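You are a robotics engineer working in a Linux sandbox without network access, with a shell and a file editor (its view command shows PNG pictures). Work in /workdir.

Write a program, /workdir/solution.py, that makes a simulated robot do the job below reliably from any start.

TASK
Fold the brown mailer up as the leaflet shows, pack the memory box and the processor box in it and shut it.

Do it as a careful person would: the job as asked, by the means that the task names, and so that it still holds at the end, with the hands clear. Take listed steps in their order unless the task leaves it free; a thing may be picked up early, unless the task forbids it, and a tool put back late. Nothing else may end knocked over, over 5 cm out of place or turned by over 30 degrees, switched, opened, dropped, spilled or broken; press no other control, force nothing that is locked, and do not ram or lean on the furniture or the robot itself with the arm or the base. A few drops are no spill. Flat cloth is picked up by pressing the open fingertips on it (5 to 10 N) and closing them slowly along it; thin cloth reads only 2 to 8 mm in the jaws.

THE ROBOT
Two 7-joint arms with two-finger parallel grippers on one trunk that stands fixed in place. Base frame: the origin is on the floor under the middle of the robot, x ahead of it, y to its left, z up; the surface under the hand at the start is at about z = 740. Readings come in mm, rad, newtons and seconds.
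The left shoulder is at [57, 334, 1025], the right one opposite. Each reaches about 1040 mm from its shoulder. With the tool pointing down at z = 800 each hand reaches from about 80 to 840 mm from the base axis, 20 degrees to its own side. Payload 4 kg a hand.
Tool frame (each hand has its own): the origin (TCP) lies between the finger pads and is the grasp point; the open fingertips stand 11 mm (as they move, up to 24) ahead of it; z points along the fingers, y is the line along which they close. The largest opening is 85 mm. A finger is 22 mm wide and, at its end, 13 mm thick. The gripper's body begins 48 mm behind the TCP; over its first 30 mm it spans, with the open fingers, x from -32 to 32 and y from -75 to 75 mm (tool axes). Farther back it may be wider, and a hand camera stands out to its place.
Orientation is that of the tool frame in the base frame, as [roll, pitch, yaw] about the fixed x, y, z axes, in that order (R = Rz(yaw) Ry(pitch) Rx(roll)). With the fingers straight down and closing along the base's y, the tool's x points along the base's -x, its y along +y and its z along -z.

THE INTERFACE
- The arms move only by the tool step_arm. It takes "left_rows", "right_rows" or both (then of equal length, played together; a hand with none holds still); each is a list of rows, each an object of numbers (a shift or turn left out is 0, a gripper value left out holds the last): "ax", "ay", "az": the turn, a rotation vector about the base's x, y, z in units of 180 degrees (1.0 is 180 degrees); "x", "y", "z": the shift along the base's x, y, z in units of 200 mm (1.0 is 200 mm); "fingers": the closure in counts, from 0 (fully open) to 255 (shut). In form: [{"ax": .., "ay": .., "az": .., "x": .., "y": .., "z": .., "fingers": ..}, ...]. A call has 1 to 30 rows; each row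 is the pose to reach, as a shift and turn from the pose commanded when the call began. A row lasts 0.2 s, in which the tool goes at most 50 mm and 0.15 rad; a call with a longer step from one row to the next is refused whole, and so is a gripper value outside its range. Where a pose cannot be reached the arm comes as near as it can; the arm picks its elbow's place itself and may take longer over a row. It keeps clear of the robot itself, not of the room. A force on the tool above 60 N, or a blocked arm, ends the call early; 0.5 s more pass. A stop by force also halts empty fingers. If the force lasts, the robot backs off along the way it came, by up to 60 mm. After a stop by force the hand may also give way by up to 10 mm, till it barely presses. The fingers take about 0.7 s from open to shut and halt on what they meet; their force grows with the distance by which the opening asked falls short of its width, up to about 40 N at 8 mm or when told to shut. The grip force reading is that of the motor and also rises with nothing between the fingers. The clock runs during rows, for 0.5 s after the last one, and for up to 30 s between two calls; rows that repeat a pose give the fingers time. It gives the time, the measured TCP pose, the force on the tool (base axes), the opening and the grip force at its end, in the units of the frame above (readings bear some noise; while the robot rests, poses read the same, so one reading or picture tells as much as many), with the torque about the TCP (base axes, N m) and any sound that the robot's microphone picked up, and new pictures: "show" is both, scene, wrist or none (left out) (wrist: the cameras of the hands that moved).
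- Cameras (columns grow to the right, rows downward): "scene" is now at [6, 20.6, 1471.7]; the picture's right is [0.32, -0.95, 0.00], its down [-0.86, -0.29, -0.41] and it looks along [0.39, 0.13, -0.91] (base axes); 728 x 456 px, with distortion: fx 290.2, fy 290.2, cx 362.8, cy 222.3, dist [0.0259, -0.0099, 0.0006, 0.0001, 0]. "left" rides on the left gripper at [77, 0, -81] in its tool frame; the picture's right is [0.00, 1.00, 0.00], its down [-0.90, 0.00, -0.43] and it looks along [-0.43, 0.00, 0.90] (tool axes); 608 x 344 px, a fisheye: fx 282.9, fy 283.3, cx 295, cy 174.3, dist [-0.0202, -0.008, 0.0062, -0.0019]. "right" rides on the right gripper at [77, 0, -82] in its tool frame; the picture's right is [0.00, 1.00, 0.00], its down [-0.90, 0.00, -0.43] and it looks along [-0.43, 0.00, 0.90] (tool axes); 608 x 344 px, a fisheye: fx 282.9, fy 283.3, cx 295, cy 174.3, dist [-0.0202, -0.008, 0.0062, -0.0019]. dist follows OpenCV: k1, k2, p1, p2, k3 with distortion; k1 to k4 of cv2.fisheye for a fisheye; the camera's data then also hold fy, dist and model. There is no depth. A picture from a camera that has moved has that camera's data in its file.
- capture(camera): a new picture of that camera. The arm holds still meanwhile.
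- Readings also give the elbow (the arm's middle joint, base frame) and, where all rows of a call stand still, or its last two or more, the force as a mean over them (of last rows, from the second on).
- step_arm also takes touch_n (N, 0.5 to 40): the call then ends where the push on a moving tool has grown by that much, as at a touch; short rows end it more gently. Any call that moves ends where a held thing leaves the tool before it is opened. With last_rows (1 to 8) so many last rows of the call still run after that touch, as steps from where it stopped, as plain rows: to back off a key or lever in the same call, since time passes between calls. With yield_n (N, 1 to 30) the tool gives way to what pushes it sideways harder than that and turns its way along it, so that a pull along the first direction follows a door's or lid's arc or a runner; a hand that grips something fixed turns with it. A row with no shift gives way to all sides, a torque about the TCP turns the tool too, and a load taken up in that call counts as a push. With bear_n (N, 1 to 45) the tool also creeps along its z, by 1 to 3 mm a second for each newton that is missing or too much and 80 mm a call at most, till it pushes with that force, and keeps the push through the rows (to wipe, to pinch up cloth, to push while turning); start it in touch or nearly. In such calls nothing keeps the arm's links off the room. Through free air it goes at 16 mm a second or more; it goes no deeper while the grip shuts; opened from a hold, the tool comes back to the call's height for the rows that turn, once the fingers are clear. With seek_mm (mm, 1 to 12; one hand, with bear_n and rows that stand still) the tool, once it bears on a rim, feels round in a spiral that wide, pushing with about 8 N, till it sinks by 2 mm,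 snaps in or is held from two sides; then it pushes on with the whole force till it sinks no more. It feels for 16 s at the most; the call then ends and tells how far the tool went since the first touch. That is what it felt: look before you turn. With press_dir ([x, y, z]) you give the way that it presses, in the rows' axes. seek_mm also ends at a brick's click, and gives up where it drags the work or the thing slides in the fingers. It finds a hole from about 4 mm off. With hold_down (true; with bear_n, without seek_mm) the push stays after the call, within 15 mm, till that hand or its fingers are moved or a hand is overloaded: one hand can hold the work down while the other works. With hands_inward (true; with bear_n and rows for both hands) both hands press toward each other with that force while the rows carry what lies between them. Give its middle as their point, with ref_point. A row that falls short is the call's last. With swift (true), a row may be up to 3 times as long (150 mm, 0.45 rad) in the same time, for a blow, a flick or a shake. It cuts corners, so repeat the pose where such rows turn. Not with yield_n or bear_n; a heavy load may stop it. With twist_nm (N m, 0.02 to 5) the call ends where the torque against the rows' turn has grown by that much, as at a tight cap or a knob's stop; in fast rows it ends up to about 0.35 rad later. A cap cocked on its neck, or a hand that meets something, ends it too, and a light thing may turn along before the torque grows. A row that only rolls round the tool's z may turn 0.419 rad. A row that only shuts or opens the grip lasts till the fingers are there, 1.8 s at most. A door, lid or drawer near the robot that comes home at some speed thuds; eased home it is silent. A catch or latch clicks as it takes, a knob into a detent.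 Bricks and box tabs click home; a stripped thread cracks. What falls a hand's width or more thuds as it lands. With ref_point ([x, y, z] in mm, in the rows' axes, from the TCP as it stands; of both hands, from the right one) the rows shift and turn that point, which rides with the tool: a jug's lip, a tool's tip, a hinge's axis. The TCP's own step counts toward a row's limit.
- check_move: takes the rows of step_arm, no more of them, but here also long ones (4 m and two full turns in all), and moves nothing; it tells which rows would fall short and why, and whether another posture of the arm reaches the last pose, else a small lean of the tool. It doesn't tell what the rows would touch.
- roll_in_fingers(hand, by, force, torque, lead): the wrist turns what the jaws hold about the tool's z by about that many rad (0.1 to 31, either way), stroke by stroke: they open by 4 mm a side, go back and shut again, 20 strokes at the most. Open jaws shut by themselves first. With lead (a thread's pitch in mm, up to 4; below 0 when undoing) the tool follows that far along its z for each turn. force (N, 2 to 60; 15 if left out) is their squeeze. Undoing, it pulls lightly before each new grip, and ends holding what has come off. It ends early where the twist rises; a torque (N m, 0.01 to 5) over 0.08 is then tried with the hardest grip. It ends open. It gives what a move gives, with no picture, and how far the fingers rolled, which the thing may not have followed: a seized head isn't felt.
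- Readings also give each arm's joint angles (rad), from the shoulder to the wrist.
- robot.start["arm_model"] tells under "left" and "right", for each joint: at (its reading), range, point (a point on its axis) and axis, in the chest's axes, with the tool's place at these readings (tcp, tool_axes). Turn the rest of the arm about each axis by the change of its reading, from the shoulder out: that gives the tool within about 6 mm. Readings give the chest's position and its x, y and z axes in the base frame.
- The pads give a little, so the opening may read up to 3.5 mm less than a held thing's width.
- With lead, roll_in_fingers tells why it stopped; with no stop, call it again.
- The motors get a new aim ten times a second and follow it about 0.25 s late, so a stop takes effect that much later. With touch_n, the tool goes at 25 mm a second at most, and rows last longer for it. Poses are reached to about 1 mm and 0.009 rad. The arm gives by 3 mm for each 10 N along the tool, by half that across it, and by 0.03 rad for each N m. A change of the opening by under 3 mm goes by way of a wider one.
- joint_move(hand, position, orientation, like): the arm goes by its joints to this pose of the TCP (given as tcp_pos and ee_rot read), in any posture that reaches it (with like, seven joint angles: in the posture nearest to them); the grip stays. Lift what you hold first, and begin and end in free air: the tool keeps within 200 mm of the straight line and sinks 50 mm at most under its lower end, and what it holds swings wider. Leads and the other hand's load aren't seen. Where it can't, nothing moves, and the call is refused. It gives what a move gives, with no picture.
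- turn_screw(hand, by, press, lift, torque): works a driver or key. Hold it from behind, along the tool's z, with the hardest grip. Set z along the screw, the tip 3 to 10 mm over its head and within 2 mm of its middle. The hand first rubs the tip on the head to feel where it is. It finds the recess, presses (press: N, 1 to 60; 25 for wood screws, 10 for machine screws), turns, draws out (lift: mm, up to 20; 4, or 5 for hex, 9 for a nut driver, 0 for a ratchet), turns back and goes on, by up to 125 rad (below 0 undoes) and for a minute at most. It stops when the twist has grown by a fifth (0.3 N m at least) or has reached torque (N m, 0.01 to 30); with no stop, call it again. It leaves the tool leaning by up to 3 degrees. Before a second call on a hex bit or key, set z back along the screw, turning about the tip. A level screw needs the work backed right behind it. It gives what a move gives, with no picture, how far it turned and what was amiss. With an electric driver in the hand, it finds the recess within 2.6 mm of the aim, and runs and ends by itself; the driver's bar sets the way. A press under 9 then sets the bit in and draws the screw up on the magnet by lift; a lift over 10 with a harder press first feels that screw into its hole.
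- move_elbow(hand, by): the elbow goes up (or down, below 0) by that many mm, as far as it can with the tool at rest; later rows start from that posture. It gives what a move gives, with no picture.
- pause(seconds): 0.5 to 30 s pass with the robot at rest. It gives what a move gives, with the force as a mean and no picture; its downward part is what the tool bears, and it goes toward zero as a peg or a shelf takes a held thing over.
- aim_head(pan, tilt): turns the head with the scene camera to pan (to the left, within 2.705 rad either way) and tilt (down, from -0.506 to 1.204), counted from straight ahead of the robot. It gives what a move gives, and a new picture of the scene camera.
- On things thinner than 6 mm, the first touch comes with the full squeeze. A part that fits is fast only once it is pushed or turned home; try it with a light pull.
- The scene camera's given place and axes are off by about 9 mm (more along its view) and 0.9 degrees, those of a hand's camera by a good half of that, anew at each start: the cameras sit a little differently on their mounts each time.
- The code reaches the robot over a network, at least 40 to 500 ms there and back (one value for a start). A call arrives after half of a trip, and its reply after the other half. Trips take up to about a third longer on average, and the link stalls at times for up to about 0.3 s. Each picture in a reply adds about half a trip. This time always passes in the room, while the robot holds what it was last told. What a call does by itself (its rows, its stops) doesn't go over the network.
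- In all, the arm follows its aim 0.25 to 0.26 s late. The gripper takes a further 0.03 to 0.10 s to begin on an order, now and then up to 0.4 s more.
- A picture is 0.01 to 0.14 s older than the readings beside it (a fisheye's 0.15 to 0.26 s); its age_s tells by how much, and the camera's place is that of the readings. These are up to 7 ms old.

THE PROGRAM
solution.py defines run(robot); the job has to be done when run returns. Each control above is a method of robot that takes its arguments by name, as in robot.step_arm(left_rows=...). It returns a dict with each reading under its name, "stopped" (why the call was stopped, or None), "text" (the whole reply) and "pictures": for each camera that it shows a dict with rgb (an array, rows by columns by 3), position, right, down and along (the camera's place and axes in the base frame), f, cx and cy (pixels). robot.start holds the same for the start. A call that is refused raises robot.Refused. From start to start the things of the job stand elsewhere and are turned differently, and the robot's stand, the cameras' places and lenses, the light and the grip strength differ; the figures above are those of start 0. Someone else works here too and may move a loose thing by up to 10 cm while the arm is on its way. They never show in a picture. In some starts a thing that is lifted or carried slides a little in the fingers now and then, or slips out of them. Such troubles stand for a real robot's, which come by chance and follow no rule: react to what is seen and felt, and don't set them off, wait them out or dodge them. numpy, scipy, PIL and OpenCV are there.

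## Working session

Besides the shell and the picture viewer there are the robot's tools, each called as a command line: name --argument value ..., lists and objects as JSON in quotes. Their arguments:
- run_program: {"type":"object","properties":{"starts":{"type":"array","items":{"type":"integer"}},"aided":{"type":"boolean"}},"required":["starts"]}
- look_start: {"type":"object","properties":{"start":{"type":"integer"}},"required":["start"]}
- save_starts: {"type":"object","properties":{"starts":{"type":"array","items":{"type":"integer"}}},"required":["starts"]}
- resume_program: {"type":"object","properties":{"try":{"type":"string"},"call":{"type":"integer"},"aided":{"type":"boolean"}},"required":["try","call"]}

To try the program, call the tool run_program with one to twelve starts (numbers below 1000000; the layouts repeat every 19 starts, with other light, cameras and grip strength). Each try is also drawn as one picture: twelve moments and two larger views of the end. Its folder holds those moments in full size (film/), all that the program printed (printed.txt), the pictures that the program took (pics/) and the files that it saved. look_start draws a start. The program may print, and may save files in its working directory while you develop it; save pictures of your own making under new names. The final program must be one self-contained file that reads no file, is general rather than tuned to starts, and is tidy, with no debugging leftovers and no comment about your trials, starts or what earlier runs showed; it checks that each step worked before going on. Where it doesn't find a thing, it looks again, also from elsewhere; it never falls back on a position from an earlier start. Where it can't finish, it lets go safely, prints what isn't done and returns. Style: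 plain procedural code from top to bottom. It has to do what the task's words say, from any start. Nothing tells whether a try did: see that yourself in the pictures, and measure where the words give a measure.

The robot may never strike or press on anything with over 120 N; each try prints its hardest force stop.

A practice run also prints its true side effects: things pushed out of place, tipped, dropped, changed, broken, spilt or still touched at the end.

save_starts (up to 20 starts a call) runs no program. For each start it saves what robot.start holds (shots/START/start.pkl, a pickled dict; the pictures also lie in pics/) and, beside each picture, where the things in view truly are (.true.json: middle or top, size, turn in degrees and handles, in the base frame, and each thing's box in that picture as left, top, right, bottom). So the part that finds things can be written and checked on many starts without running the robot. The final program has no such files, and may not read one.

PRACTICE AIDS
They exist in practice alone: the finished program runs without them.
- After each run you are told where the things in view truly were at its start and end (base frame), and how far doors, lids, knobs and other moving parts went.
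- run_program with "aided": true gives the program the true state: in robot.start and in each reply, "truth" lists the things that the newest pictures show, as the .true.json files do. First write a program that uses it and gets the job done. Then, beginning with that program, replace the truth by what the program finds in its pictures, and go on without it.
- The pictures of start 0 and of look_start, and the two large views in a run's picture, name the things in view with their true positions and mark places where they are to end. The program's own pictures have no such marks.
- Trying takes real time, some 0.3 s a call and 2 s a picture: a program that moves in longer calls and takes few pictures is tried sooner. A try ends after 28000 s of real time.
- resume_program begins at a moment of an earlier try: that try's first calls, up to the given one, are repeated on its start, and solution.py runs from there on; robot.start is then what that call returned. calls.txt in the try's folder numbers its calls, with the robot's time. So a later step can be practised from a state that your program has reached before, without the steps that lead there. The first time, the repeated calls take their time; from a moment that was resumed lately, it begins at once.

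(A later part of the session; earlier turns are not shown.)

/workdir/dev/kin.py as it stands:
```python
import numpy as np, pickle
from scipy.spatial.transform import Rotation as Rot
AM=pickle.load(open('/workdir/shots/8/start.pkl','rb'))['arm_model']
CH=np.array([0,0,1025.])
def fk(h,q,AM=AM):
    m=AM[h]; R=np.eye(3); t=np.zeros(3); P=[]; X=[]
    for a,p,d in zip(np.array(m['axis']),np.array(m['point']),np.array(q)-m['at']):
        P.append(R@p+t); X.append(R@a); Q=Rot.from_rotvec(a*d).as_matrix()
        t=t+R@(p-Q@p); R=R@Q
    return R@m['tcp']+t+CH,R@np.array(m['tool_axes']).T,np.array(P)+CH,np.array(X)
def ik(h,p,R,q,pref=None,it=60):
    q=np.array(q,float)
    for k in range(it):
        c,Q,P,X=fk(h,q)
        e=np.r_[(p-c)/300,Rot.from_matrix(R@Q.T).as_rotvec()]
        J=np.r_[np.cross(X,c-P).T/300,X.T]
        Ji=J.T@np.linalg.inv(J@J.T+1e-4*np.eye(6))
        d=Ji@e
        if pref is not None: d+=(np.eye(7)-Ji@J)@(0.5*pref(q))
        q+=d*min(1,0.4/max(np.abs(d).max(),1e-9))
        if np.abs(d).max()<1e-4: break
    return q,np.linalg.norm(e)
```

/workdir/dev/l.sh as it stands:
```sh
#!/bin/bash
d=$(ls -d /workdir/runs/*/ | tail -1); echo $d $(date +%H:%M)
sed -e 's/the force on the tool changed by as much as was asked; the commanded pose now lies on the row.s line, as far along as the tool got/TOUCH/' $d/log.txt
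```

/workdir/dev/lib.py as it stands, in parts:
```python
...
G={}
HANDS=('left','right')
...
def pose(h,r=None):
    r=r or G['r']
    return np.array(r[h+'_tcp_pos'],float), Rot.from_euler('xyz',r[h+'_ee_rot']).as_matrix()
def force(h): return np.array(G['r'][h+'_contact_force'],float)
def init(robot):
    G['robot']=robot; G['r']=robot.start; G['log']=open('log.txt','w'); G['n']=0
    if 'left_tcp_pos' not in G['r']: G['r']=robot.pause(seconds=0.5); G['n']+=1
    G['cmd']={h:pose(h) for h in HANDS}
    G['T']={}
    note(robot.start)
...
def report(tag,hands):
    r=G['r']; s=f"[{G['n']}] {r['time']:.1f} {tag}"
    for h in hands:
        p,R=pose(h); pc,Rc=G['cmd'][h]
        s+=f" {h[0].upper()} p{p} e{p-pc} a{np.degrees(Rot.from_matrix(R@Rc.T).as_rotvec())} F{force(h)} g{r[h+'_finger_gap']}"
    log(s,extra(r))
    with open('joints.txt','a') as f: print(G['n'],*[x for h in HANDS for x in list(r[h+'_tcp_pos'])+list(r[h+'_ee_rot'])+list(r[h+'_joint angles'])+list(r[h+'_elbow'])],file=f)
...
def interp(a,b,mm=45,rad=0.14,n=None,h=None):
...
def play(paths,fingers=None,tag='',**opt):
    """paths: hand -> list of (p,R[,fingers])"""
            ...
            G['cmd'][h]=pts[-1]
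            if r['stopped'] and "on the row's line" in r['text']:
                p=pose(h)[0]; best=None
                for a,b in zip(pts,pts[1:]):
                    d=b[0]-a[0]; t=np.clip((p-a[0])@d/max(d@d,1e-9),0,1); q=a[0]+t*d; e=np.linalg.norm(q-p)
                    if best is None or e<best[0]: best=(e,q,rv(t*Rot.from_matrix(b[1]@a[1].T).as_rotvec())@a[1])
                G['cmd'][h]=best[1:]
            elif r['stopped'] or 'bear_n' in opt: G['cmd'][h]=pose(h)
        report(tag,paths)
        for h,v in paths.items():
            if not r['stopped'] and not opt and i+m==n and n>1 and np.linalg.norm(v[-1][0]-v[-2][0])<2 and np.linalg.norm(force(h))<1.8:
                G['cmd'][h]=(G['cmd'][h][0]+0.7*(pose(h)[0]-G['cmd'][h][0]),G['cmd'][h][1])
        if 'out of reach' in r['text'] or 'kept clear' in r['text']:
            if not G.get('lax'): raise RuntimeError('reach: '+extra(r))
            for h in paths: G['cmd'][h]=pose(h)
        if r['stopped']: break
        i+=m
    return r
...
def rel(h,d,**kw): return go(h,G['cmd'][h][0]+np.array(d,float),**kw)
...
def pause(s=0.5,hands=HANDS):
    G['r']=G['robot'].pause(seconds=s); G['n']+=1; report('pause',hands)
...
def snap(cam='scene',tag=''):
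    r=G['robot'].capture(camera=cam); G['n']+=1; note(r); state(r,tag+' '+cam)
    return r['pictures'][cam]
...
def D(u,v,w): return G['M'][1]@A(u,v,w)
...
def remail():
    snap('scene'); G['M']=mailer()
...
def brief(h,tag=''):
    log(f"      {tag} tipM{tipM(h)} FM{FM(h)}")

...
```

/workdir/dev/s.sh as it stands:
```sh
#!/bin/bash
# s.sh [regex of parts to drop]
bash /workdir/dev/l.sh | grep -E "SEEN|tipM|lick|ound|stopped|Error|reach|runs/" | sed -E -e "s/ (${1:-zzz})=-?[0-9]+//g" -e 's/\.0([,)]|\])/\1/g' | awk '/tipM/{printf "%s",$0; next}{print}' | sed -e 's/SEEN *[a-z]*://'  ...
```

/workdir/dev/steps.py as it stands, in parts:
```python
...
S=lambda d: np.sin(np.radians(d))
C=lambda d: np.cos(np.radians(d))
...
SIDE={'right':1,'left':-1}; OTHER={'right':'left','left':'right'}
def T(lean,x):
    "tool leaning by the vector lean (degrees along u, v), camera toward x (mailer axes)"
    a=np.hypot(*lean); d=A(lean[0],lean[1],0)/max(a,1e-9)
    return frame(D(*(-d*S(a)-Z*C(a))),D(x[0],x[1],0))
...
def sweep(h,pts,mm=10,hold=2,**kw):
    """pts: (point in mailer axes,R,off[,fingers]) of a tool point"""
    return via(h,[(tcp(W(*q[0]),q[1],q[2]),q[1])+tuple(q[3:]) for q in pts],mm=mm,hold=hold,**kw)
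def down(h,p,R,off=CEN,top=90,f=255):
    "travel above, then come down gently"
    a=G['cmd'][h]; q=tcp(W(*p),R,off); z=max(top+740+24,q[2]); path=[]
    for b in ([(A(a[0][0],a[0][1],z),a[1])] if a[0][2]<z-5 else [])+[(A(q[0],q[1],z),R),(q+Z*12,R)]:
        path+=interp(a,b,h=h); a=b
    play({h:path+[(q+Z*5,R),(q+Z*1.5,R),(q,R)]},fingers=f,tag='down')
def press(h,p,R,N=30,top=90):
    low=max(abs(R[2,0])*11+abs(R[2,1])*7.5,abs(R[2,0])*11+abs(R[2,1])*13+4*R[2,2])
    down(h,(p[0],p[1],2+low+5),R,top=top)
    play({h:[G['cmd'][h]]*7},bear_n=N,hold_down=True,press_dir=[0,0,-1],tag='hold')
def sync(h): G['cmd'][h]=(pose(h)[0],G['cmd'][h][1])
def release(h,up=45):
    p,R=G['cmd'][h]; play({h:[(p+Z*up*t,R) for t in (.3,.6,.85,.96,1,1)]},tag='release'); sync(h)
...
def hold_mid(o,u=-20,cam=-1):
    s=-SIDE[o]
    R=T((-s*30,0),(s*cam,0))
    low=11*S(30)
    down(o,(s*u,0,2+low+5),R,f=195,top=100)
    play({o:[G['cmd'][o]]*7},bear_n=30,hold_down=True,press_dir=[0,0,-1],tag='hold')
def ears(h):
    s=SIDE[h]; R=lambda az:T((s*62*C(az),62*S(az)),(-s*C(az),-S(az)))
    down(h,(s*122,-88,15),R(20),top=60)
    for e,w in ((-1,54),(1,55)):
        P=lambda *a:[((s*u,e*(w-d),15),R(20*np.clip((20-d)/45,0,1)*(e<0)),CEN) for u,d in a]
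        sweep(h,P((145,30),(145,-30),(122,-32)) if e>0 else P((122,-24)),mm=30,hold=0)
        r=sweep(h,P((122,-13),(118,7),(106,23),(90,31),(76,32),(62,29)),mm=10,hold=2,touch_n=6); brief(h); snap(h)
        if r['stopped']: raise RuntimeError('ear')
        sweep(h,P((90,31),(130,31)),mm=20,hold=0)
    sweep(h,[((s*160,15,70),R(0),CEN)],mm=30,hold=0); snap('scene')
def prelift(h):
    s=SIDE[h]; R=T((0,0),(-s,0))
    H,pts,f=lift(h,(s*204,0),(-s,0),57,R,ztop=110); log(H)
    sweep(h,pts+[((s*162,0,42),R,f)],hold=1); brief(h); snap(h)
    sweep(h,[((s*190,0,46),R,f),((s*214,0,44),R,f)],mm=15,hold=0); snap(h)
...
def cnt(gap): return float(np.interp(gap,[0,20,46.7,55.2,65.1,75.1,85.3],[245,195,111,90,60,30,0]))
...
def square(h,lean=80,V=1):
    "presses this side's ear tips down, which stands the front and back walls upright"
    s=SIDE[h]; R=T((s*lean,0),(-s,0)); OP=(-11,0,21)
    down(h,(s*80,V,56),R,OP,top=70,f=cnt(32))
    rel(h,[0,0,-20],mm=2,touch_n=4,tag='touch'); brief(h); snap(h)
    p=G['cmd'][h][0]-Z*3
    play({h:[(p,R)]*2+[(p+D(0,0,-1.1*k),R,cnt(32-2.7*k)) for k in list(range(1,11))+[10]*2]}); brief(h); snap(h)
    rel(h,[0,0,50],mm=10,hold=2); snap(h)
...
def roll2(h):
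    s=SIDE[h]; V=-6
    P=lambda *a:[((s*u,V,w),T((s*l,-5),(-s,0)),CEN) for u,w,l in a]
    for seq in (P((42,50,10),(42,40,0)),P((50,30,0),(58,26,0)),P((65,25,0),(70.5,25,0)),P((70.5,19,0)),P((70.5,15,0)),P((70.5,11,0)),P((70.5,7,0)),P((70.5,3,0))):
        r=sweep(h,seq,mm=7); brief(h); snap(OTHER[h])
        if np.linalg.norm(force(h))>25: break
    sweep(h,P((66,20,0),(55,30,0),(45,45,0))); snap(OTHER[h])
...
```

View /workdir/tmp/a.png

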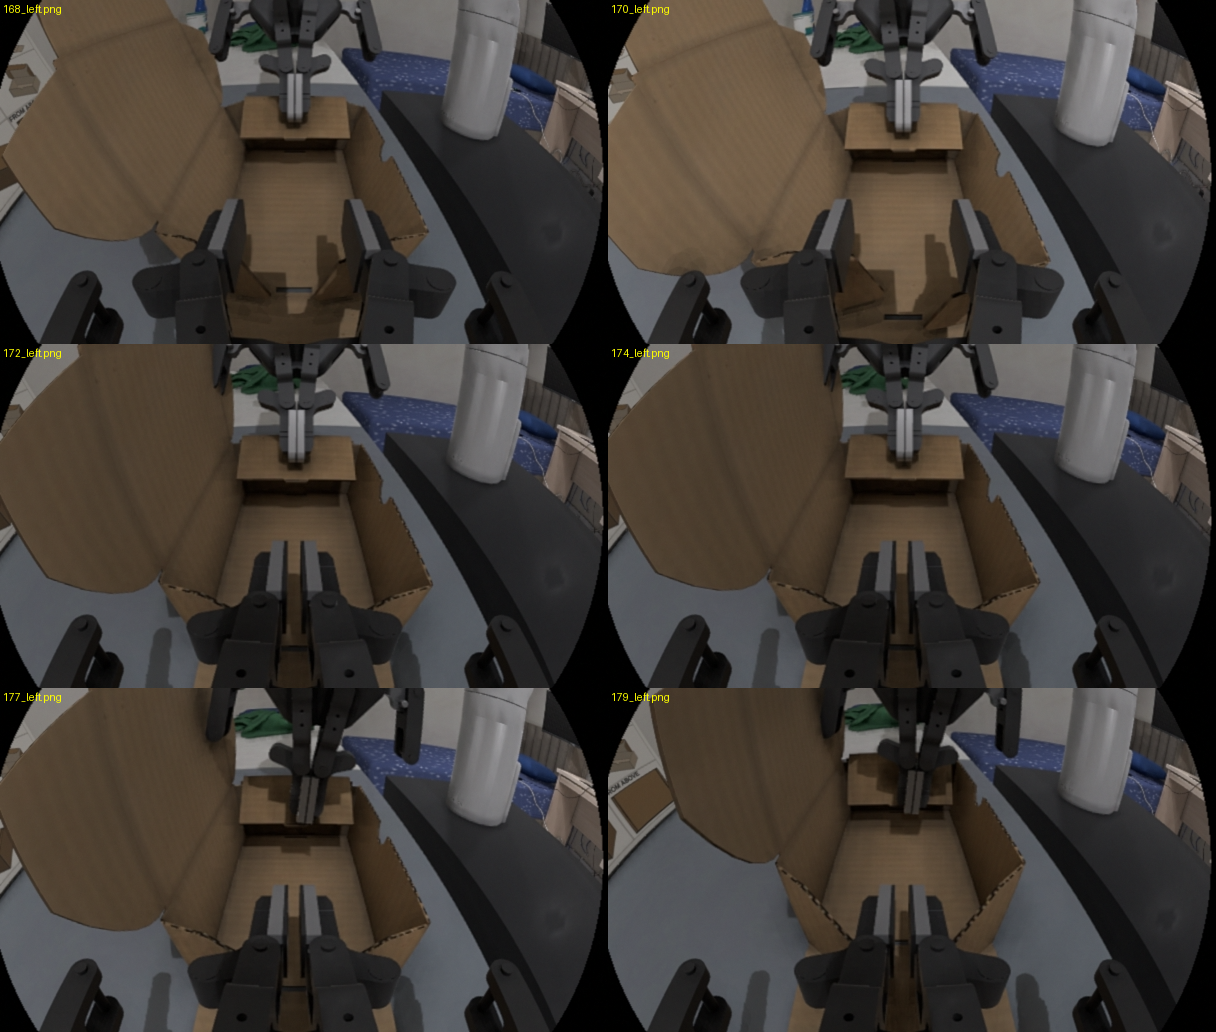

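```bash
cd /workdir; cat > solution.py <<'EOF'
import sys; sys.path.insert(0,'/workdir/dev')
from steps import *
def run(robot):
    init(robot); remail()
    square('left'); remail()
    press('left',(-128,-12),T((-35,0),(1,0)),N=35,top=90); remail()
    roll2('right')
    pause()
EOF
```

```text
(no output)
```

resume_program --try "053_start10" --call 124 --aided true

```text
start 10: the program ran to its end; ended at 303 s after 29 calls; force stops 0; side effects: mailer left side is still touched; picture: runs/055_start10/film.png
truly, at the start (base frame, mm): brown mailer middle [455.0, -89.0, 741.0], turned 176.0 degrees; memory box middle [321.0, 141.0, 748.0], turned -135.0 degrees; brown mailer inside top [454.0, -93.0, 742.0], turned 176.0 degrees; processor box middle [457.0, 129.0, 748.0], turned -18.0 degrees; key switch middle [439.0, 274.0, 756.0], turned -90.0 degrees; key switch middle [439.0, 316.0, 756.0], turned -90.0 degrees; small knob middle [483.0, 402.0, 748.0], turned -90.0 degrees; key switch middle [395.0, 274.0, 756.0], turned -90.0 degrees; key switch middle [395.0, 316.0, 756.0], turned -90.0 degrees; rubber stamp middle [635.0, 115.0, 779.0], turned -100.0 degrees; leaflet middle [737.0, 460.0, 873.0], turned -90.0 degrees; switch holder middle [373.0, 295.0, 747.0], turned -90.0 degrees; small knob middle [483.0, 460.0, 748.0], turned -90.0 degrees; brown mailer lid middle [444.0, -245.0, 741.0], turned to -0.0 degrees (shut 90.0, open 0.0); key switch middle [351.0, 274.0, 756.0], turned -90.0 degrees; key switch middle [351.0, 316.0, 756.0], turned -90.0 degrees
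truly, at the end (base frame, mm): brown mailer middle [326.0, -163.0, 741.0], turned -91.0 degrees; memory box middle [321.0, 141.0, 748.0], turned -135.0 degrees; brown mailer inside top [330.0, -163.0, 742.0], turned -91.0 degrees; processor box middle [457.0, 129.0, 748.0], turned -18.0 degrees; brown mailer left wall top middle [329.0, -19.0, 741.0], turned to 2.5 degrees (shut 90.0, open 0.0); brown mailer left outer wall middle [329.0, -49.0, 741.0], turned to -0.2 degrees (shut 90.0, open 0.0); brown mailer right wall top middle [324.0, -247.0, 797.0], turned to 87.3 degrees (shut 90.0, open 0.0); brown mailer left inner wall middle [330.0, 11.0, 742.0], turned to 0.0 degrees (shut 90.0, open 0.0); brown mailer left front ear middle [296.0, -72.0, 769.0], turned to 72.0 degrees (shut 90.0, open 0.0); brown mailer right inner wall middle [324.0, -244.0, 770.0], turned to 92.0 degrees (shut 90.0, open 0.0); brown mailer right outer wall middle [324.0, -249.0, 769.0], turned to 89.4 degrees (shut 90.0, open 0.0); brown mailer right front ear middle [293.0, -246.0, 769.0], turned to 89.4 degrees (shut 90.0, open 0.0); brown mailer left back ear middle [361.0, -73.0, 770.0], turned to 70.7 degrees (shut 90.0, open 0.0); brown mailer right back ear middle [356.0, -248.0, 770.0], turned to 89.4 degrees (shut 90.0, open 0.0); brown mailer front wall middle [272.0, -162.0, 768.0], turned to 84.3 degrees (shut 90.0, open 0.0); brown mailer back wall middle [380.0, -164.0, 769.0], turned to 83.2 degrees (shut 90.0, open 0.0)
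truly, parts that move: brown mailer lid turns from 90 (shut) to 0 (open) degrees: -0 at the start, -0 to 0.7 on the way, 0.7 at the end; brown mailer right inner wall turns from 90 (shut) to 0 (open) degrees: 89.3 at the start, 89.3 to 134.3 on the way, 92 at the end; brown mailer right wall top turns from 90 (shut) to 0 (open) degrees: 19.3 at the start, 8.2 to 88.3 on the way, 87.3 at the end; brown mailer right front ear turns from 90 (shut) to 0 (open) degrees: 94.6 at the start, 89 to 94.6 on the way, 89.4 at the end; brown mailer right back ear turns from 90 (shut) to 0 (open) degrees: 94.2 at the start, 89.2 to 94.3 on the way, 89.4 at the end; brown mailer front wall turns from 90 (shut) to 0 (open) degrees: 72 at the start, 72 to 85.9 on the way, 84.3 at the end; brown mailer back wall turns from 90 (shut) to 0 (open) degrees: 68.2 at the start, 68.2 to 83.2 on the way, 83.2 at the end; brown mailer left front ear turns from 90 (shut) to 0 (open) degrees: 73.8 at the start, 70.9 to 73.8 on the way, 72 at the end
```

```bash
cd /workdir; bash dev/s.sh 'L[owi][a-z]+|Rwg|Tk|Lid'
```

```text
/workdir/runs/055_start10/ 12:32
[1] ([326, -163, 741], -91, 0) F=72 B=68 Lfe=74 Lbe=73 Rfe=94 Rbe=94 Rwt=19 Riw=89
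[3] 276.1 touch L p[327.8 -63.4 805.2] e[0.3 1.2 0. ] a[ 0.3 -0.2 -0.1] F[0.3 0. 0.2] g32.8 stopped in row 6 (left hand): TOUCH
 tipM[-76.1 0. 60.9] FM[-0. 0.3 0.2][4] ([326, -163, 741], -91, 0) F=73 B=69 Lfe=71 Lbe=70 Rfe=89 Rbe=89 Row=90 Rwt=18 Riw=92
 tipM[-75.3 0.4 51.3] FM[-0.9 -0.6 8.1][6] ([326, -163, 741], -91, 0) Lfe=73 Lbe=72 Rfe=90 Rbe=90 Row=90 Rwt=17 Riw=92
[8] ([326, -163, 741], -91, 0) F=86 B=82 Lfe=72 Lbe=71 Rfe=90 Rbe=89 Row=90 Rwt=17 Riw=92
[9] ([326, -163, 741], -91, 0) F=86 B=82 Lfe=72 Lbe=71 Rfe=90 Rbe=89 Row=90 Rwt=17 Riw=92
[12] ([326, -163, 741], -91, 0) F=85 Lfe=72 Lbe=71 Rfe=89 Rbe=89 Row=89 Rwt=16 Riw=94
 tipM[39.5 -5.7 43.2] FM[-4. -0.5 6.2][14] ([326, -163, 741], -91, 0) F=84 B=81 Lfe=72 Lbe=71 Rfe=89 Rbe=94 Row=87 Rwt=8 Riw=112
 tipM[57.6 -5.2 25. ] FM[-1.4 -0.5 0.9][16] ([326, -163, 741], -91, 0) F=84 B=82 Lfe=72 Lbe=71 Rfe=90 Rbe=90 Row=90 Rwt=25 Riw=134
 tipM[67.6 -5.4 25.7] FM[-4. 0.6 -0.9][18] ([326, -163, 742], -91, 1) F=84 B=82 Lfe=72 Lbe=71 Rfe=90 Rbe=90 Row=91 Rwt=48 Riw=129
 tipM[68.7 -5.5 22.2] FM[-3.2 0.9 4. ][20] ([326, -163, 741], -91, 0) F=84 B=82 Lfe=72 Lbe=71 Rfe=90 Rbe=90 Row=90 Rwt=52 Riw=126
 tipM[68.8 -5.3 20.1] FM[-3. 1.3 12.1][22] ([326, -163, 741], -91, 0) F=84 B=82 Lfe=72 Lbe=71 Rfe=89 Rbe=89 Row=90 Rwt=75 Riw=104
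 tipM[69.1 -5.1 18.7] FM[-3. 1.4 21.5][24] ([326, -163, 741], -91, 0) F=84 B=82 Lfe=72 Lbe=71 Rfe=89 Rbe=90 Row=90 Rwt=84 Riw=95
[25] 299.5 R p[ 317.2 -231.7 781.1] e[ 0.5 1.6 10.3] a[-0.9 -0.6 0.1] F[ 3.9 2.6 39.9] g0.0 heard: click
 tipM[69.2 -5.3 17.3] FM[-2.7 3.9 39.9][26] ([326, -163, 741], -91, 0) F=84 B=83 Lfe=72 Lbe=71 Rfe=89 Rbe=90 Row=90 Rwt=88 Riw=92
[28] ([326, -163, 741], -91, 0) F=84 B=83 Lfe=72 Lbe=71 Rfe=89 Rbe=89 Row=89 Rwt=87 Riw=92
```

```bash
cd /workdir
cat >> dev/steps.py <<'EOF'
def scoop3(h):
    s=SIDE[h]; R=T((s*40,0),(-s,0)); V=-6
    Q=lambda u,w,l:((s*u,V,w),T((s*l,-5),(-s,0)),NX)
    sweep(h,[((s*214,0,24),R,PX),((s*212,0,18.5),R,PX)],hold=1)
    pts=[((s*(85.7+78*C(a)),V*a/100,1+78*S(a)),T((s*np.interp(a,[35,85],[40,20]),-a/20),(-s,0)),PX) for a in (13,20,30,40,50,60,70,80,90,100)]
    sweep(h,pts,hold=1); brief(h); snap()
    sweep(h,[Q(62,70,20),Q(54,61,28),Q(50,50,30),Q(49,40,30)],hold=1); brief(h); snap()
def square2(h,lean=80,V=1):
    s=SIDE[h]; R=T((s*lean,0),(-s,0)); OP=(-11,0,21)
    down(h,(s*80,V,60),R,OP,top=90,f=cnt(46))
    rel(h,[0,0,-20],mm=2,touch_n=4,tag='touch'); brief(h); snap(h)
    p=G['cmd'][h][0]-Z*3
    play({h:[(p,R)]*2+[(p+D(s*0.25*k,0,-0.7*k-0.02*k*k),R,cnt(46-3.1*k)) for k in list(range(1,15))+[14]*2]}); brief(h); snap()
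    rel(h,[0,0,50],mm=10,hold=0); snap()
def roll3(h):
    s=SIDE[h]; V=-6
    P=lambda *a:[((s*u,V,w),T((s*l,-5),(-s,0)),CEN) for u,w,l in a]
    for seq in (P((42,38,12),(50,30,0)),P((58,27,0),(66,27,0),(72,27,0))):
        r=sweep(h,seq,mm=7); brief(h); snap()
    for w in (14,8,4,0):
        r=sweep(h,P((72,w,0)),mm=3); brief(h); snap()
        if 'click' in r['text'] or force(h)[2]>42: break
    sweep(h,P((70,27,0),(55,40,0),(55,100,0)),mm=15,hold=0); sync(h); snap()
def hold_top(o,N=35):
    s=SIDE[o]; R=T((s*76,0),(-s,0))
    down(o,(s*64,-8,59),R,NX,top=100)
    play({o:[G['cmd'][o]]*7},bear_n=N,hold_down=True,press_dir=[0,0,-1],tag='hold')
EOF
cat > solution.py <<'EOF'
import sys; sys.path.insert(0,'/workdir/dev')
from steps import *
def run(robot):
    init(robot); remail()
    release('right'); rel('right',[0,-60,50]); remail()
    hold_mid('left',-20,1); remail()
    prelift('right'); scoop3('right')
    release('left',90); remail()
    square2('left'); remail()
    press('left',(-128,-12),T((-35,0),(1,0)),N=35,top=90); remail()
    roll3('right')
    hold_top('right'); release('left',60); remail()
    prelift('left'); scoop3('left'); roll3('left')
    pause()
EOF
```

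```text
(no output)
```

resume_program --try "039_start10" --call 101 --aided true

```text
start 10: the program ran to its end; ended at 380 s after 81 calls; force stops 0; side effects: mailer right inner is still touched; picture: runs/056_start10/film.png
truly, at the start (base frame, mm): brown mailer middle [455.0, -89.0, 741.0], turned 176.0 degrees; memory box middle [321.0, 141.0, 748.0], turned -135.0 degrees; brown mailer inside top [454.0, -93.0, 742.0], turned 176.0 degrees; processor box middle [457.0, 129.0, 748.0], turned -18.0 degrees; key switch middle [439.0, 274.0, 756.0], turned -90.0 degrees; key switch middle [439.0, 316.0, 756.0], turned -90.0 degrees; small knob middle [483.0, 402.0, 748.0], turned -90.0 degrees; key switch middle [395.0, 274.0, 756.0], turned -90.0 degrees; key switch middle [395.0, 316.0, 756.0], turned -90.0 degrees; rubber stamp middle [635.0, 115.0, 779.0], turned -100.0 degrees; leaflet middle [737.0, 460.0, 873.0], turned -90.0 degrees; switch holder middle [373.0, 295.0, 747.0], turned -90.0 degrees; small knob middle [483.0, 460.0, 748.0], turned -90.0 degrees; brown mailer lid middle [444.0, -245.0, 741.0], turned to -0.0 degrees (shut 90.0, open 0.0); key switch middle [351.0, 274.0, 756.0], turned -90.0 degrees; key switch middle [351.0, 316.0, 756.0], turned -90.0 degrees
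truly, at the end (base frame, mm): brown mailer middle [324.0, -178.0, 741.0], turned -91.0 degrees; memory box middle [321.0, 141.0, 748.0], turned -135.0 degrees; brown mailer inside top [328.0, -178.0, 742.0], turned -91.0 degrees; processor box middle [457.0, 129.0, 748.0], turned -18.0 degrees; brown mailer right inner wall middle [323.0, -257.0, 796.0], turned to 84.0 degrees (shut 90.0, open 0.0); brown mailer right wall top middle [322.0, -284.0, 795.0], turned to 31.4 degrees (shut 90.0, open 0.0); brown mailer right front ear middle [292.0, -262.0, 769.0], turned to 86.6 degrees (shut 90.0, open 0.0); brown mailer right outer wall middle [322.0, -274.0, 767.0], turned to 67.6 degrees (shut 90.0, open 0.0); brown mailer right back ear middle [355.0, -253.0, 768.0], turned to 113.8 degrees (shut 90.0, open 0.0); brown mailer left lid wing middle [381.0, -81.0, 848.0], turned to 0.9 degrees (shut 90.0, open 0.0); brown mailer right lid wing middle [378.0, -277.0, 848.0], turned to 0.1 degrees (shut 90.0, open 0.0); brown mailer lid middle [380.0, -179.0, 847.0], turned to 0.4 degrees (shut 90.0, open 0.0); brown mailer front wall middle [271.0, -177.0, 769.0], turned to 86.1 degrees (shut 90.0, open 0.0); brown mailer back wall middle [377.0, -179.0, 769.0], turned to 87.3 degrees (shut 90.0, open 0.0); brown mailer left front ear middle [293.0, -84.0, 769.0], turned to 63.7 degrees (shut 90.0, open 0.0); brown mailer left back ear middle [358.0, -86.0, 768.0], turned to 66.2 degrees (shut 90.0, open 0.0)
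truly, parts that move: brown mailer lid turns from 90 (shut) to 0 (open) degrees: -0 at the start, -0 to 0.7 on the way, 0.4 at the end; brown mailer right wall top turns from 90 (shut) to 0 (open) degrees: 2.4 at the start, 0.5 to 76.8 on the way, 31.4 at the end; brown mailer right outer wall turns from 90 (shut) to 0 (open) degrees: -0.2 at the start, -0.2 to 103 on the way, 67.6 at the end; brown mailer right inner wall turns from 90 (shut) to 0 (open) degrees: -0 at the start, -0 to 131.5 on the way, 84 at the end; brown mailer right front ear turns from 90 (shut) to 0 (open) degrees: 73.3 at the start, 73.3 to 125.6 on the way, 86.6 at the end; brown mailer right back ear turns from 90 (shut) to 0 (open) degrees: 74.4 at the start, 74.4 to 123.1 on the way, 113.8 at the end; brown mailer left inner wall turns from 90 (shut) to 0 (open) degrees: 0 at the start, 0 to 51.6 on the way, 37.3 at the end; brown mailer left wall top turns from 90 (shut) to 0 (open) degrees: 1.2 at the start, 0.5 to 12.8 on the way, 3.4 at the end
```

```bash
cd /workdir; bash dev/s.sh '[RL]wg|Tk|Lid' | sed -e 's/ [LR][a-z][a-z]=-\?[012]\b//g' | tail -n +9
```

```text
 tipM[35.1 -6.5 50.3] FM[-3.4 0.1 22.8][21] ([326, -163, 741], -91, 0) F=71 B=69 Lfe=74 Lbe=73 Rfe=126 Rbe=123 Row=103 Rwt=29 Riw=78
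[22] 270.3 release L p[ 324.5 -131.4 795. ] e[0. 0. 0.] a[0. 0. 0.] F[-0.5 -1.3 1.2] g20.1 stopped in row 3 (left hand): the held thing left the tool; the commanded pose is now the measured one
[23] ([325, -163, 741], -91, 0) F=70 B=69 Lfe=74 Lbe=73 Rfe=124 Rbe=122 Row=103 Rwt=28 Riw=79
[25] 275.6 touch L p[326.4 -61.4 807.6] e[0.2 2.2 0. ] a[ 0.3 0.1 -0. ] F[-0.7 0. 1.7] g46.6 stopped in row 5 (left hand): TOUCH
 tipM[-78.1 -0.4 63.3] FM[ 0. -0.7 1.7][26] ([325, -163, 741], -91, 0) F=71 B=69 Lfe=72 Lbe=72 Rfe=124 Rbe=122 Row=102 Rwt=27 Riw=80
 tipM[-82. 0.3 51.2] FM[-2.7 -0.4 9.3][28] ([325, -164, 741], -91, 0) F=89 Lfe=65 Lbe=68 Rfe=90 Rbe=90 Row=90 Rwt=24 Riw=90
[30] ([325, -164, 741], -91, 0) F=86 B=82 Lfe=64 Lbe=66 Rfe=90 Rbe=90 Row=90 Rwt=23 Riw=90
[31] ([325, -164, 741], -91, 0) F=86 B=82 Lfe=64 Lbe=66 Rfe=90 Rbe=90 Row=90 Rwt=23 Riw=90
[34] ([325, -164, 741], -91, 0) F=85 B=81 Lfe=64 Lbe=66 Rfe=89 Rbe=89 Row=89 Rwt=23 Riw=90
 tipM[38.4 -6. 39. ] FM[-9.8 -2.2 6.5][36] ([326, -165, 741], -91, 0) F=84 B=81 Lfe=64 Lbe=66 Lwt=3 Rfe=89 Rbe=88 Row=86 Rwt=8 Riw=117
 tipM[65.1 -6.5 31.3] FM[-4.4 -0.8 0. ][38] ([326, -165, 741], -91, 0) F=84 B=82 Lfe=64 Lbe=66 Lwt=3 Rfe=90 Rbe=90 Row=90 Rwt=36 Riw=131
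 tipM[66.5 -7. 20.7] FM[-1.4 2.5 8.6][40] ([326, -165, 741], -91, 0) F=84 B=82 Lfe=64 Lbe=66 Lwt=3 Rfe=89 Rbe=89 Row=90 Rwt=69 Riw=105
 tipM[66.6 -7.1 19.2] FM[-2.3 0.5 21.9][42] ([326, -165, 741], -91, 0) F=84 B=82 Lfe=64 Lbe=66 Lwt=3 Rfe=89 Rbe=90 Row=89 Rwt=77 Riw=98
 tipM[66.6 -7.1 18.8] FM[-0.7 -2.5 32.1][44] ([326, -165, 741], -91, 0) F=84 B=82 Lfe=64 Lbe=66 Lwt=3 Rfe=89 Rbe=90 Row=89 Rwt=77 Riw=98
 tipM[62.6 -7.2 8. ] FM[-10.6 0.1 8.6][46] ([326, -165, 742], -91, 1) F=84 B=82 Lfe=64 Lbe=66 Low=-3 Lwt=5 Rfe=89 Rbe=89 Row=89 Rwt=77 Riw=98
[48] ([327, -169, 741], -91, 0) Lfe=64 Lbe=66 Rfe=83 Rbe=80 Rwt=41 Riw=70
[52] ([326, -170, 741], -91, 0) F=82 Lfe=64 Lbe=66 Rfe=85 Rbe=102 Row=67 Rwt=14 Riw=98
[54] 344.4 table L p[327.7 51. 764. ] e[-0.6 -0.8 0. ] a[0.3 0.4 0.7] F[ 0.3 -0.5 0.9] g0.0 stopped in row 4 (left hand): TOUCH
 tipM[-212.4 -1.9 0. ] FM[-4.1 -0.7 3.2] tipM[-210.3 -1.8 0.1] FM[-7.2 0.5 3.1] tipM[-203.8 -1. 23.9] FM[-7.2 1.2 2.1] tipM[-170.9 0.1 41.8] FM[-1. -0.5 0.3][59] ([325, -175, 741], -91, 0) F=82 Lfe=64 Lbe=66 Low=6 Lwt=13 Liw=52 Rfe=88 Rbe=110 Row=68 Rwt=18 Riw=95
[61] ([325, -176, 741], -91, 0) F=83 B=83 Liw=23 Rfe=88 Rbe=110 Row=68 Rwt=19 Riw=94
 tipM[-83.3 -4.5 75.4] FM[-0.3 0.2 -0.3][64] ([324, -177, 741], -91, 0) F=84 Lfe=64 Lbe=66 Low=4 Liw=37 Rfe=89 Rbe=113 Row=68 Rwt=27 Riw=87
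 tipM[-39. -7. 43.8] FM[-0.7 -0.2 0.2][66] ([324, -177, 741], -91, 0) F=85 B=85 Lfe=64 Lbe=66 Low=4 Rfe=88 Rbe=113 Row=68 Rwt=28 Riw=87
 tipM[-50.8 -4.9 30.5] FM[ 0.4 0.6 -1.2][68] ([324, -177, 741], -91, 0) F=85 B=86 Lfe=64 Lbe=66 Low=4 Rfe=88 Rbe=114 Row=68 Rwt=30 Riw=85
 tipM[-72.2 -6.1 27. ] FM[-0.5 -0.1 -0.5][70] ([324, -177, 741], -91, 0) Lfe=64 Lbe=66 Low=4 Lwt=3 Liw=37 Rfe=87 Rbe=114 Row=68 Rwt=31 Riw=84
 tipM[-73.1 -5.8 14.3] FM[ 0.4 0. -0.4][72] ([324, -177, 741], -91, 0) F=86 Lfe=64 Lbe=66 Low=4 Lwt=3 Liw=37 Rfe=87 Rbe=114 Row=68 Rwt=31 Riw=84
 tipM[-71.8 -6.4 9.1] FM[-0.2 0.6 -0.3][74] ([324, -177, 741], -91, 0) F=86 Lfe=64 Lbe=66 Low=4 Lwt=3 Liw=37 Rfe=87 Rbe=114 Row=68 Rwt=31 Riw=84
 tipM[-71.2 -5.5 3.1] FM[-0.1 0.2 -0.3][76] ([324, -177, 741], -91, 0) F=86 Lfe=64 Lbe=66 Low=4 Lwt=3 Liw=37 Rfe=87 Rbe=114 Row=68 Rwt=31 Riw=84
 tipM[-70.9 -5.5 2.6] FM[ 0.5 -0.9 3.3][78] ([324, -178, 741], -91, 0) F=86 Lfe=64 Lbe=66 Low=3 Lwt=3 Liw=37 Rfe=87 Rbe=114 Row=68 Rwt=31 Riw=84
[80] ([324, -178, 741], -91, 0) F=86 B=87 Lfe=64 Lbe=66 Rfe=86 Rbe=114 Row=68 Rwt=31 Riw=84
```

```bash
cd /workdir; python3 - <<'EOF'
s=open('dev/lib.py').read()
s=s.replace("""        report(tag,paths)
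        for h,v in paths.items():
            if not r['stopped']""","""        if r['stopped']:
            for h in HANDS:
                if h not in paths: G['cmd'][h]=pose(h)
        report(tag,paths)
        for h,v in paths.items():
            if not r['stopped']""")
open('dev/lib.py','w').write(s)
s=open('dev/steps.py').read()
s=s.replace("down(o,(s*u,0,2+low+5),R,f=195,top=100)","down(o,(s*u,0,2+low+5),R,f=255,top=100)")
s=s.replace("[Q(62,70,20),Q(54,61,28),Q(50,50,30),Q(49,40,30)]","[Q(62,70,20),Q(55,62,28),Q(53,55,30)]")
s=s.replace("""    for seq in (P((42,38,12),(50,30,0)),P((58,27,0),(66,27,0),(72,27,0))):
        r=sweep(h,seq,mm=7); brief(h); snap()
    for w in (14,8,4,0):
        r=sweep(h,P((72,w,0)),mm=3); brief(h); snap()
        if 'click' in r['text'] or force(h)[2]>42: break""","""    Q=lambda *a:[((s*u,V,w),T((s*l,-5),(-s,0)),NX) for u,w,l in a]
    for seq in (Q((51,45,25)),Q((51,36,15),(53,30,5)),P((51,27,0),(58,27,0),(66,27,0),(73,27,0))):
        r=sweep(h,seq,mm=7); brief(h); snap()
    for w in (16,11,7,3,0):
        r=sweep(h,P((73,w,0)),mm=3); brief(h); snap()
        if 'click' in r['text'] or force(h)[2]>42: break""")
open('dev/steps.py','w').write(s)
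EOF
cat >> solution.py <<'EOF'
EOF
sed -i "s/    hold_top('right'); release/    if now('right wall top')<80: return\n    hold_top('right'); release/" solution.py; cat solution.py
```

```text
import sys; sys.path.insert(0,'/workdir/dev')
from steps import *
def run(robot):
    init(robot); remail()
    release('right'); rel('right',[0,-60,50]); remail()
    hold_mid('left',-20,1); remail()
    prelift('right'); scoop3('right')
    release('left',90); remail()
    square2('left'); remail()
    press('left',(-128,-12),T((-35,0),(1,0)),N=35,top=90); remail()
    roll3('right')
    if now('right wall top')<80: return
    hold_top('right'); release('left',60); remail()
    prelift('left'); scoop3('left'); roll3('left')
    pause()
```

resume_program --try "039_start10" --call 101 --aided true

```text
start 10: the program ran to its end; ended at 332 s after 48 calls; force stops 0; side effects: mailer left side is still touched; picture: runs/057_start10/film.png
truly, at the start (base frame, mm): brown mailer middle [455.0, -89.0, 741.0], turned 176.0 degrees; memory box middle [321.0, 141.0, 748.0], turned -135.0 degrees; brown mailer inside top [454.0, -93.0, 742.0], turned 176.0 degrees; processor box middle [457.0, 129.0, 748.0], turned -18.0 degrees; key switch middle [439.0, 274.0, 756.0], turned -90.0 degrees; key switch middle [439.0, 316.0, 756.0], turned -90.0 degrees; small knob middle [483.0, 402.0, 748.0], turned -90.0 degrees; key switch middle [395.0, 274.0, 756.0], turned -90.0 degrees; key switch middle [395.0, 316.0, 756.0], turned -90.0 degrees; rubber stamp middle [635.0, 115.0, 779.0], turned -100.0 degrees; leaflet middle [737.0, 460.0, 873.0], turned -90.0 degrees; switch holder middle [373.0, 295.0, 747.0], turned -90.0 degrees; small knob middle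 [483.0, 460.0, 748.0], turned -90.0 degrees; brown mailer lid middle [444.0, -245.0, 741.0], turned to -0.0 degrees (shut 90.0, open 0.0); key switch middle [351.0, 274.0, 756.0], turned -90.0 degrees; key switch middle [351.0, 316.0, 756.0], turned -90.0 degrees
truly, at the end (base frame, mm): brown mailer middle [326.0, -165.0, 741.0], turned -91.0 degrees; memory box middle [321.0, 141.0, 748.0], turned -135.0 degrees; brown mailer inside top [330.0, -165.0, 742.0], turned -91.0 degrees; processor box middle [457.0, 129.0, 748.0], turned -18.0 degrees; brown mailer left wall top middle [330.0, -20.0, 741.0], turned to 2.5 degrees (shut 90.0, open 0.0); brown mailer left outer wall middle [329.0, -51.0, 741.0], turned to -0.2 degrees (shut 90.0, open 0.0); brown mailer left inner wall middle [331.0, 9.0, 742.0], turned to -0.0 degrees (shut 90.0, open 0.0); brown mailer left front ear middle [295.0, -72.0, 769.0], turned to 66.8 degrees (shut 90.0, open 0.0); brown mailer left back ear middle [363.0, -74.0, 770.0], turned to 68.2 degrees (shut 90.0, open 0.0); brown mailer right wall top middle [324.0, -248.0, 798.0], turned to 75.3 degrees (shut 90.0, open 0.0); brown mailer right lid wing middle [389.0, -264.0, 847.0], turned to -1.2 degrees (shut 90.0, open 0.0); brown mailer lid middle [391.0, -166.0, 846.0], turned to 0.0 degrees (shut 90.0, open 0.0); brown mailer right inner wall middle [324.0, -246.0, 771.0], turned to 103.8 degrees (shut 90.0, open 0.0); brown mailer right outer wall middle [324.0, -251.0, 769.0], turned to 89.6 degrees (shut 90.0, open 0.0); brown mailer right front ear middle [293.0, -247.0, 769.0], turned to 89.4 degrees (shut 90.0, open 0.0); brown mailer right back ear middle [357.0, -249.0, 770.0], turned to 89.4 degrees (shut 90.0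, open 0.0)
truly, parts that move: brown mailer lid turns from 90 (shut) to 0 (open) degrees: -0 at the start, -0 to 0.7 on the way, 0 at the end; brown mailer right wall top turns from 90 (shut) to 0 (open) degrees: 2.4 at the start, 0.4 to 86 on the way, 75.3 at the end; brown mailer right outer wall turns from 90 (shut) to 0 (open) degrees: -0.2 at the start, -0.2 to 100.9 on the way, 89.6 at the end; brown mailer right inner wall turns from 90 (shut) to 0 (open) degrees: -0 at the start, -0 to 127.5 on the way, 103.8 at the end; brown mailer right front ear turns from 90 (shut) to 0 (open) degrees: 73.3 at the start, 73.3 to 124.5 on the way, 89.4 at the end; brown mailer right back ear turns from 90 (shut) to 0 (open) degrees: 74.4 at the start, 74.4 to 118.8 on the way, 89.4 at the end; brown mailer left inner wall turns from 90 (shut) to 0 (open) degrees: 0 at the start, 0 to 0 on the way, -0 at the end; brown mailer left wall top turns from 90 (shut) to 0 (open) degrees: 1.2 at the start, 1.1 to 2.5 on the way, 2.5 at the end
```

```bash
cd /workdir; bash dev/s.sh '[RL]wg|Tk|Lid' | sed -e 's/ [LR][a-z][a-z]=-\?[012]\b//g' | tail -n +9
```

```text
 tipM[43.3 -5.8 60.3] FM[ 0.7 -0.5 2.6][21] ([326, -163, 741], -91, 0) F=73 B=69 Lfe=74 Lbe=73 Rfe=124 Rbe=119 Row=101 Rwt=26 Riw=71
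[23] ([326, -163, 741], -91, 0) F=73 B=69 Lfe=74 Lbe=73 Rfe=122 Rbe=117 Row=100 Rwt=26 Riw=72
[25] 276.2 touch L p[327.5 -63.7 807.5] e[-0. 1.1 0. ] a[0.4 0.4 0.1] F[-0.6 0.5 1.3] g48.3 stopped in row 6 (left hand): TOUCH
 tipM[-75.8 -0.2 63.2] FM[-0.5 -0.6 1.3][26] ([326, -163, 741], -91, 0) F=71 Lfe=73 Lbe=73 Rfe=113 Rbe=110 Row=98 Rwt=26 Riw=74
 tipM[-80.5 0.4 50.5] FM[-2.6 -0. 8.5][28] ([326, -163, 741], -91, 0) Lfe=67 Lbe=68 Rfe=90 Rbe=90 Row=90 Rwt=23 Riw=81
[30] ([326, -163, 741], -91, 0) F=87 B=83 Lfe=67 Lbe=68 Rfe=90 Rbe=90 Row=90 Rwt=23 Riw=81
[31] ([326, -163, 741], -91, 0) F=87 B=83 Lfe=67 Lbe=68 Rfe=90 Rbe=90 Row=90 Rwt=23 Riw=81
[34] ([326, -163, 741], -91, 0) F=86 Lfe=67 Lbe=68 Rfe=90 Rbe=90 Row=90 Rwt=23 Riw=82
 tipM[40.1 -6.8 49.7] FM[-0.2 -0.2 1.6][36] ([326, -163, 741], -91, 0) F=85 B=81 Lfe=67 Lbe=68 Rfe=89 Rbe=89 Row=88 Rwt=22 Riw=96
 tipM[42.5 -6.1 30.8] FM[-1.1 -0.3 -0.3][38] ([326, -163, 741], -91, 0) F=85 B=80 Lfe=67 Lbe=68 Rfe=89 Rbe=89 Row=88 Rwt=22 Riw=116
 tipM[69.3 -6.3 26.3] FM[-7.3 -0.4 0.4][40] ([326, -164, 742], -91, 1) F=85 B=81 Lfe=67 Lbe=68 Rfe=90 Rbe=90 Row=90 Rwt=51 Riw=127
 tipM[70.9 -5.9 20.4] FM[-4.5 1.6 18.3][42] ([326, -164, 741], -91, 0) F=85 B=81 Lfe=67 Lbe=68 Rfe=90 Rbe=90 Row=90 Rwt=64 Riw=116
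 tipM[70.9 -5.8 18.4] FM[-5.9 -0.6 32.4][44] ([326, -164, 741], -91, 0) F=85 B=82 Lfe=67 Lbe=68 Rfe=89 Rbe=90 Row=90 Rwt=78 Riw=102
 tipM[71.1 -5.7 17.4] FM[-4.2 1.2 46.9][46] ([326, -164, 741], -91, 0) F=85 B=83 Lfe=67 Lbe=68 Rfe=89 Rbe=90 Row=90 Rwt=86 Riw=94
[48] ([326, -165, 741], -91, 0) Lfe=67 Lbe=68 Rfe=89 Rbe=89 Row=90 Rwt=75 Riw=104
```

```bash
cd /workdir; sed -i -e 's/\[Q(62,70,20),Q(55,62,28),Q(53,55,30)\]/[Q(63,71,20),Q(57,63,28),Q(56,59,30)]/' -e 's/for seq in (Q((51,45,25)),/for seq in (Q((52,52,28),(51,45,25)),/' -e 's/(66,27,0),(73,27,0)/(66,27,0),(72,27,0)/' -e 's/for w in (16,11,7,3,0):/for w in (18,14,10,5):/' -e 's/P((73,w,0))/P((72,w,0))/' dev/steps.py
cat > solution.py <<'EOF'
import sys; sys.path.insert(0,'/workdir/dev')
from steps import *
def run(robot):
    init(robot); remail()
    hold_top('right'); release('left',60); remail()
    square2('left'); remail()
    prelift('left'); scoop3('left'); roll3('left')
    release('right',60); remail()
    pause()
EOF
tail -3 runs/057_start10/calls.txt
```

```text
147 328.8 s capture
148 331.3 s step_arm
149 331.4 s capture
```

resume_program --try "057_start10" --call 149 --aided true

```text
start 10: the program ran to its end; ended at 399 s after 46 calls; force stops 0; side effects: none; picture: runs/058_start10/film.png
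truly, at the start (base frame, mm): brown mailer middle [455.0, -89.0, 741.0], turned 176.0 degrees; memory box middle [321.0, 141.0, 748.0], turned -135.0 degrees; brown mailer inside top [454.0, -93.0, 742.0], turned 176.0 degrees; processor box middle [457.0, 129.0, 748.0], turned -18.0 degrees; key switch middle [439.0, 274.0, 756.0], turned -90.0 degrees; key switch middle [439.0, 316.0, 756.0], turned -90.0 degrees; small knob middle [483.0, 402.0, 748.0], turned -90.0 degrees; key switch middle [395.0, 274.0, 756.0], turned -90.0 degrees; key switch middle [395.0, 316.0, 756.0], turned -90.0 degrees; rubber stamp middle [635.0, 115.0, 779.0], turned -100.0 degrees; leaflet middle [737.0, 460.0, 873.0], turned -90.0 degrees; switch holder middle [373.0, 295.0, 747.0], turned -90.0 degrees; small knob middle [483.0, 460.0, 748.0], turned -90.0 degrees; brown mailer lid middle [444.0, -245.0, 741.0], turned to -0.0 degrees (shut 90.0, open 0.0); key switch middle [351.0, 274.0, 756.0], turned -90.0 degrees; key switch middle [351.0, 316.0, 756.0], turned -90.0 degrees
truly, at the end (base frame, mm): brown mailer middle [327.0, -165.0, 741.0], turned -91.0 degrees; memory box middle [321.0, 141.0, 748.0], turned -135.0 degrees; processor box middle [457.0, 129.0, 748.0], turned -18.0 degrees; brown mailer right wall top middle [325.0, -249.0, 797.0], turned to 97.0 degrees (shut 90.0, open 0.0); brown mailer right lid wing middle [383.0, -265.0, 848.0], turned to -1.0 degrees (shut 90.0, open 0.0); brown mailer left lid wing middle [386.0, -68.0, 848.0], turned to -1.4 degrees (shut 90.0, open 0.0); brown mailer right outer wall middle [325.0, -251.0, 769.0], turned to 89.5 degrees (shut 90.0, open 0.0); brown mailer right inner wall middle [325.0, -247.0, 769.0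], turned to 83.1 degrees (shut 90.0, open 0.0); brown mailer lid middle [384.0, -166.0, 847.0], turned to -0.5 degrees (shut 90.0, open 0.0); brown mailer left front ear middle [295.0, -71.0, 768.0], turned to 60.3 degrees (shut 90.0, open 0.0); brown mailer tuck flap middle [390.0, -166.0, 921.0], turned to -3.7 degrees (shut 90.0, open 0.0); brown mailer left back ear middle [362.0, -71.0, 768.0], turned to 59.1 degrees (shut 90.0, open 0.0); brown mailer front wall middle [274.0, -165.0, 769.0], turned to 87.2 degrees (shut 90.0, open 0.0); brown mailer back wall middle [379.0, -166.0, 769.0], turned to 87.0 degrees (shut 90.0, open 0.0); brown mailer left outer wall middle [328.0, -52.0, 741.0], turned to 0.3 degrees (shut 90.0, open 0.0); brown mailer left wall top middle [329.0, -21.0, 741.0], turned to -0.3 degrees (shut 90.0, open 0.0)
truly, parts that move: brown mailer lid turns from 90 (shut) to 0 (open) degrees: -0 at the start, -0.5 to 0.7 on the way, -0.5 at the end; brown mailer right wall top turns from 90 (shut) to 0 (open) degrees: 2.4 at the start, 0.5 to 97.3 on the way, 97 at the end; brown mailer right outer wall turns from 90 (shut) to 0 (open) degrees: -0.2 at the start, -0.2 to 98.2 on the way, 89.5 at the end; brown mailer right inner wall turns from 90 (shut) to 0 (open) degrees: -0 at the start, -0 to 127.4 on the way, 83.1 at the end; brown mailer right front ear turns from 90 (shut) to 0 (open) degrees: 73.3 at the start, 73.3 to 116.7 on the way, 89.4 at the end; brown mailer right back ear turns from 90 (shut) to 0 (open) degrees: 74.4 at the start, 74.4 to 111.9 on the way, 89.4 at the end; brown mailer left inner wall turns from 90 (shut) to 0 (open) degrees: 0 at the start, 0 to 59 on the way, 41 at the end; brown mailer left wall top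 turns from 90 (shut) to 0 (open) degrees: 1.2 at the start, -0.3 to 13 on the way, -0.3 at the end
```

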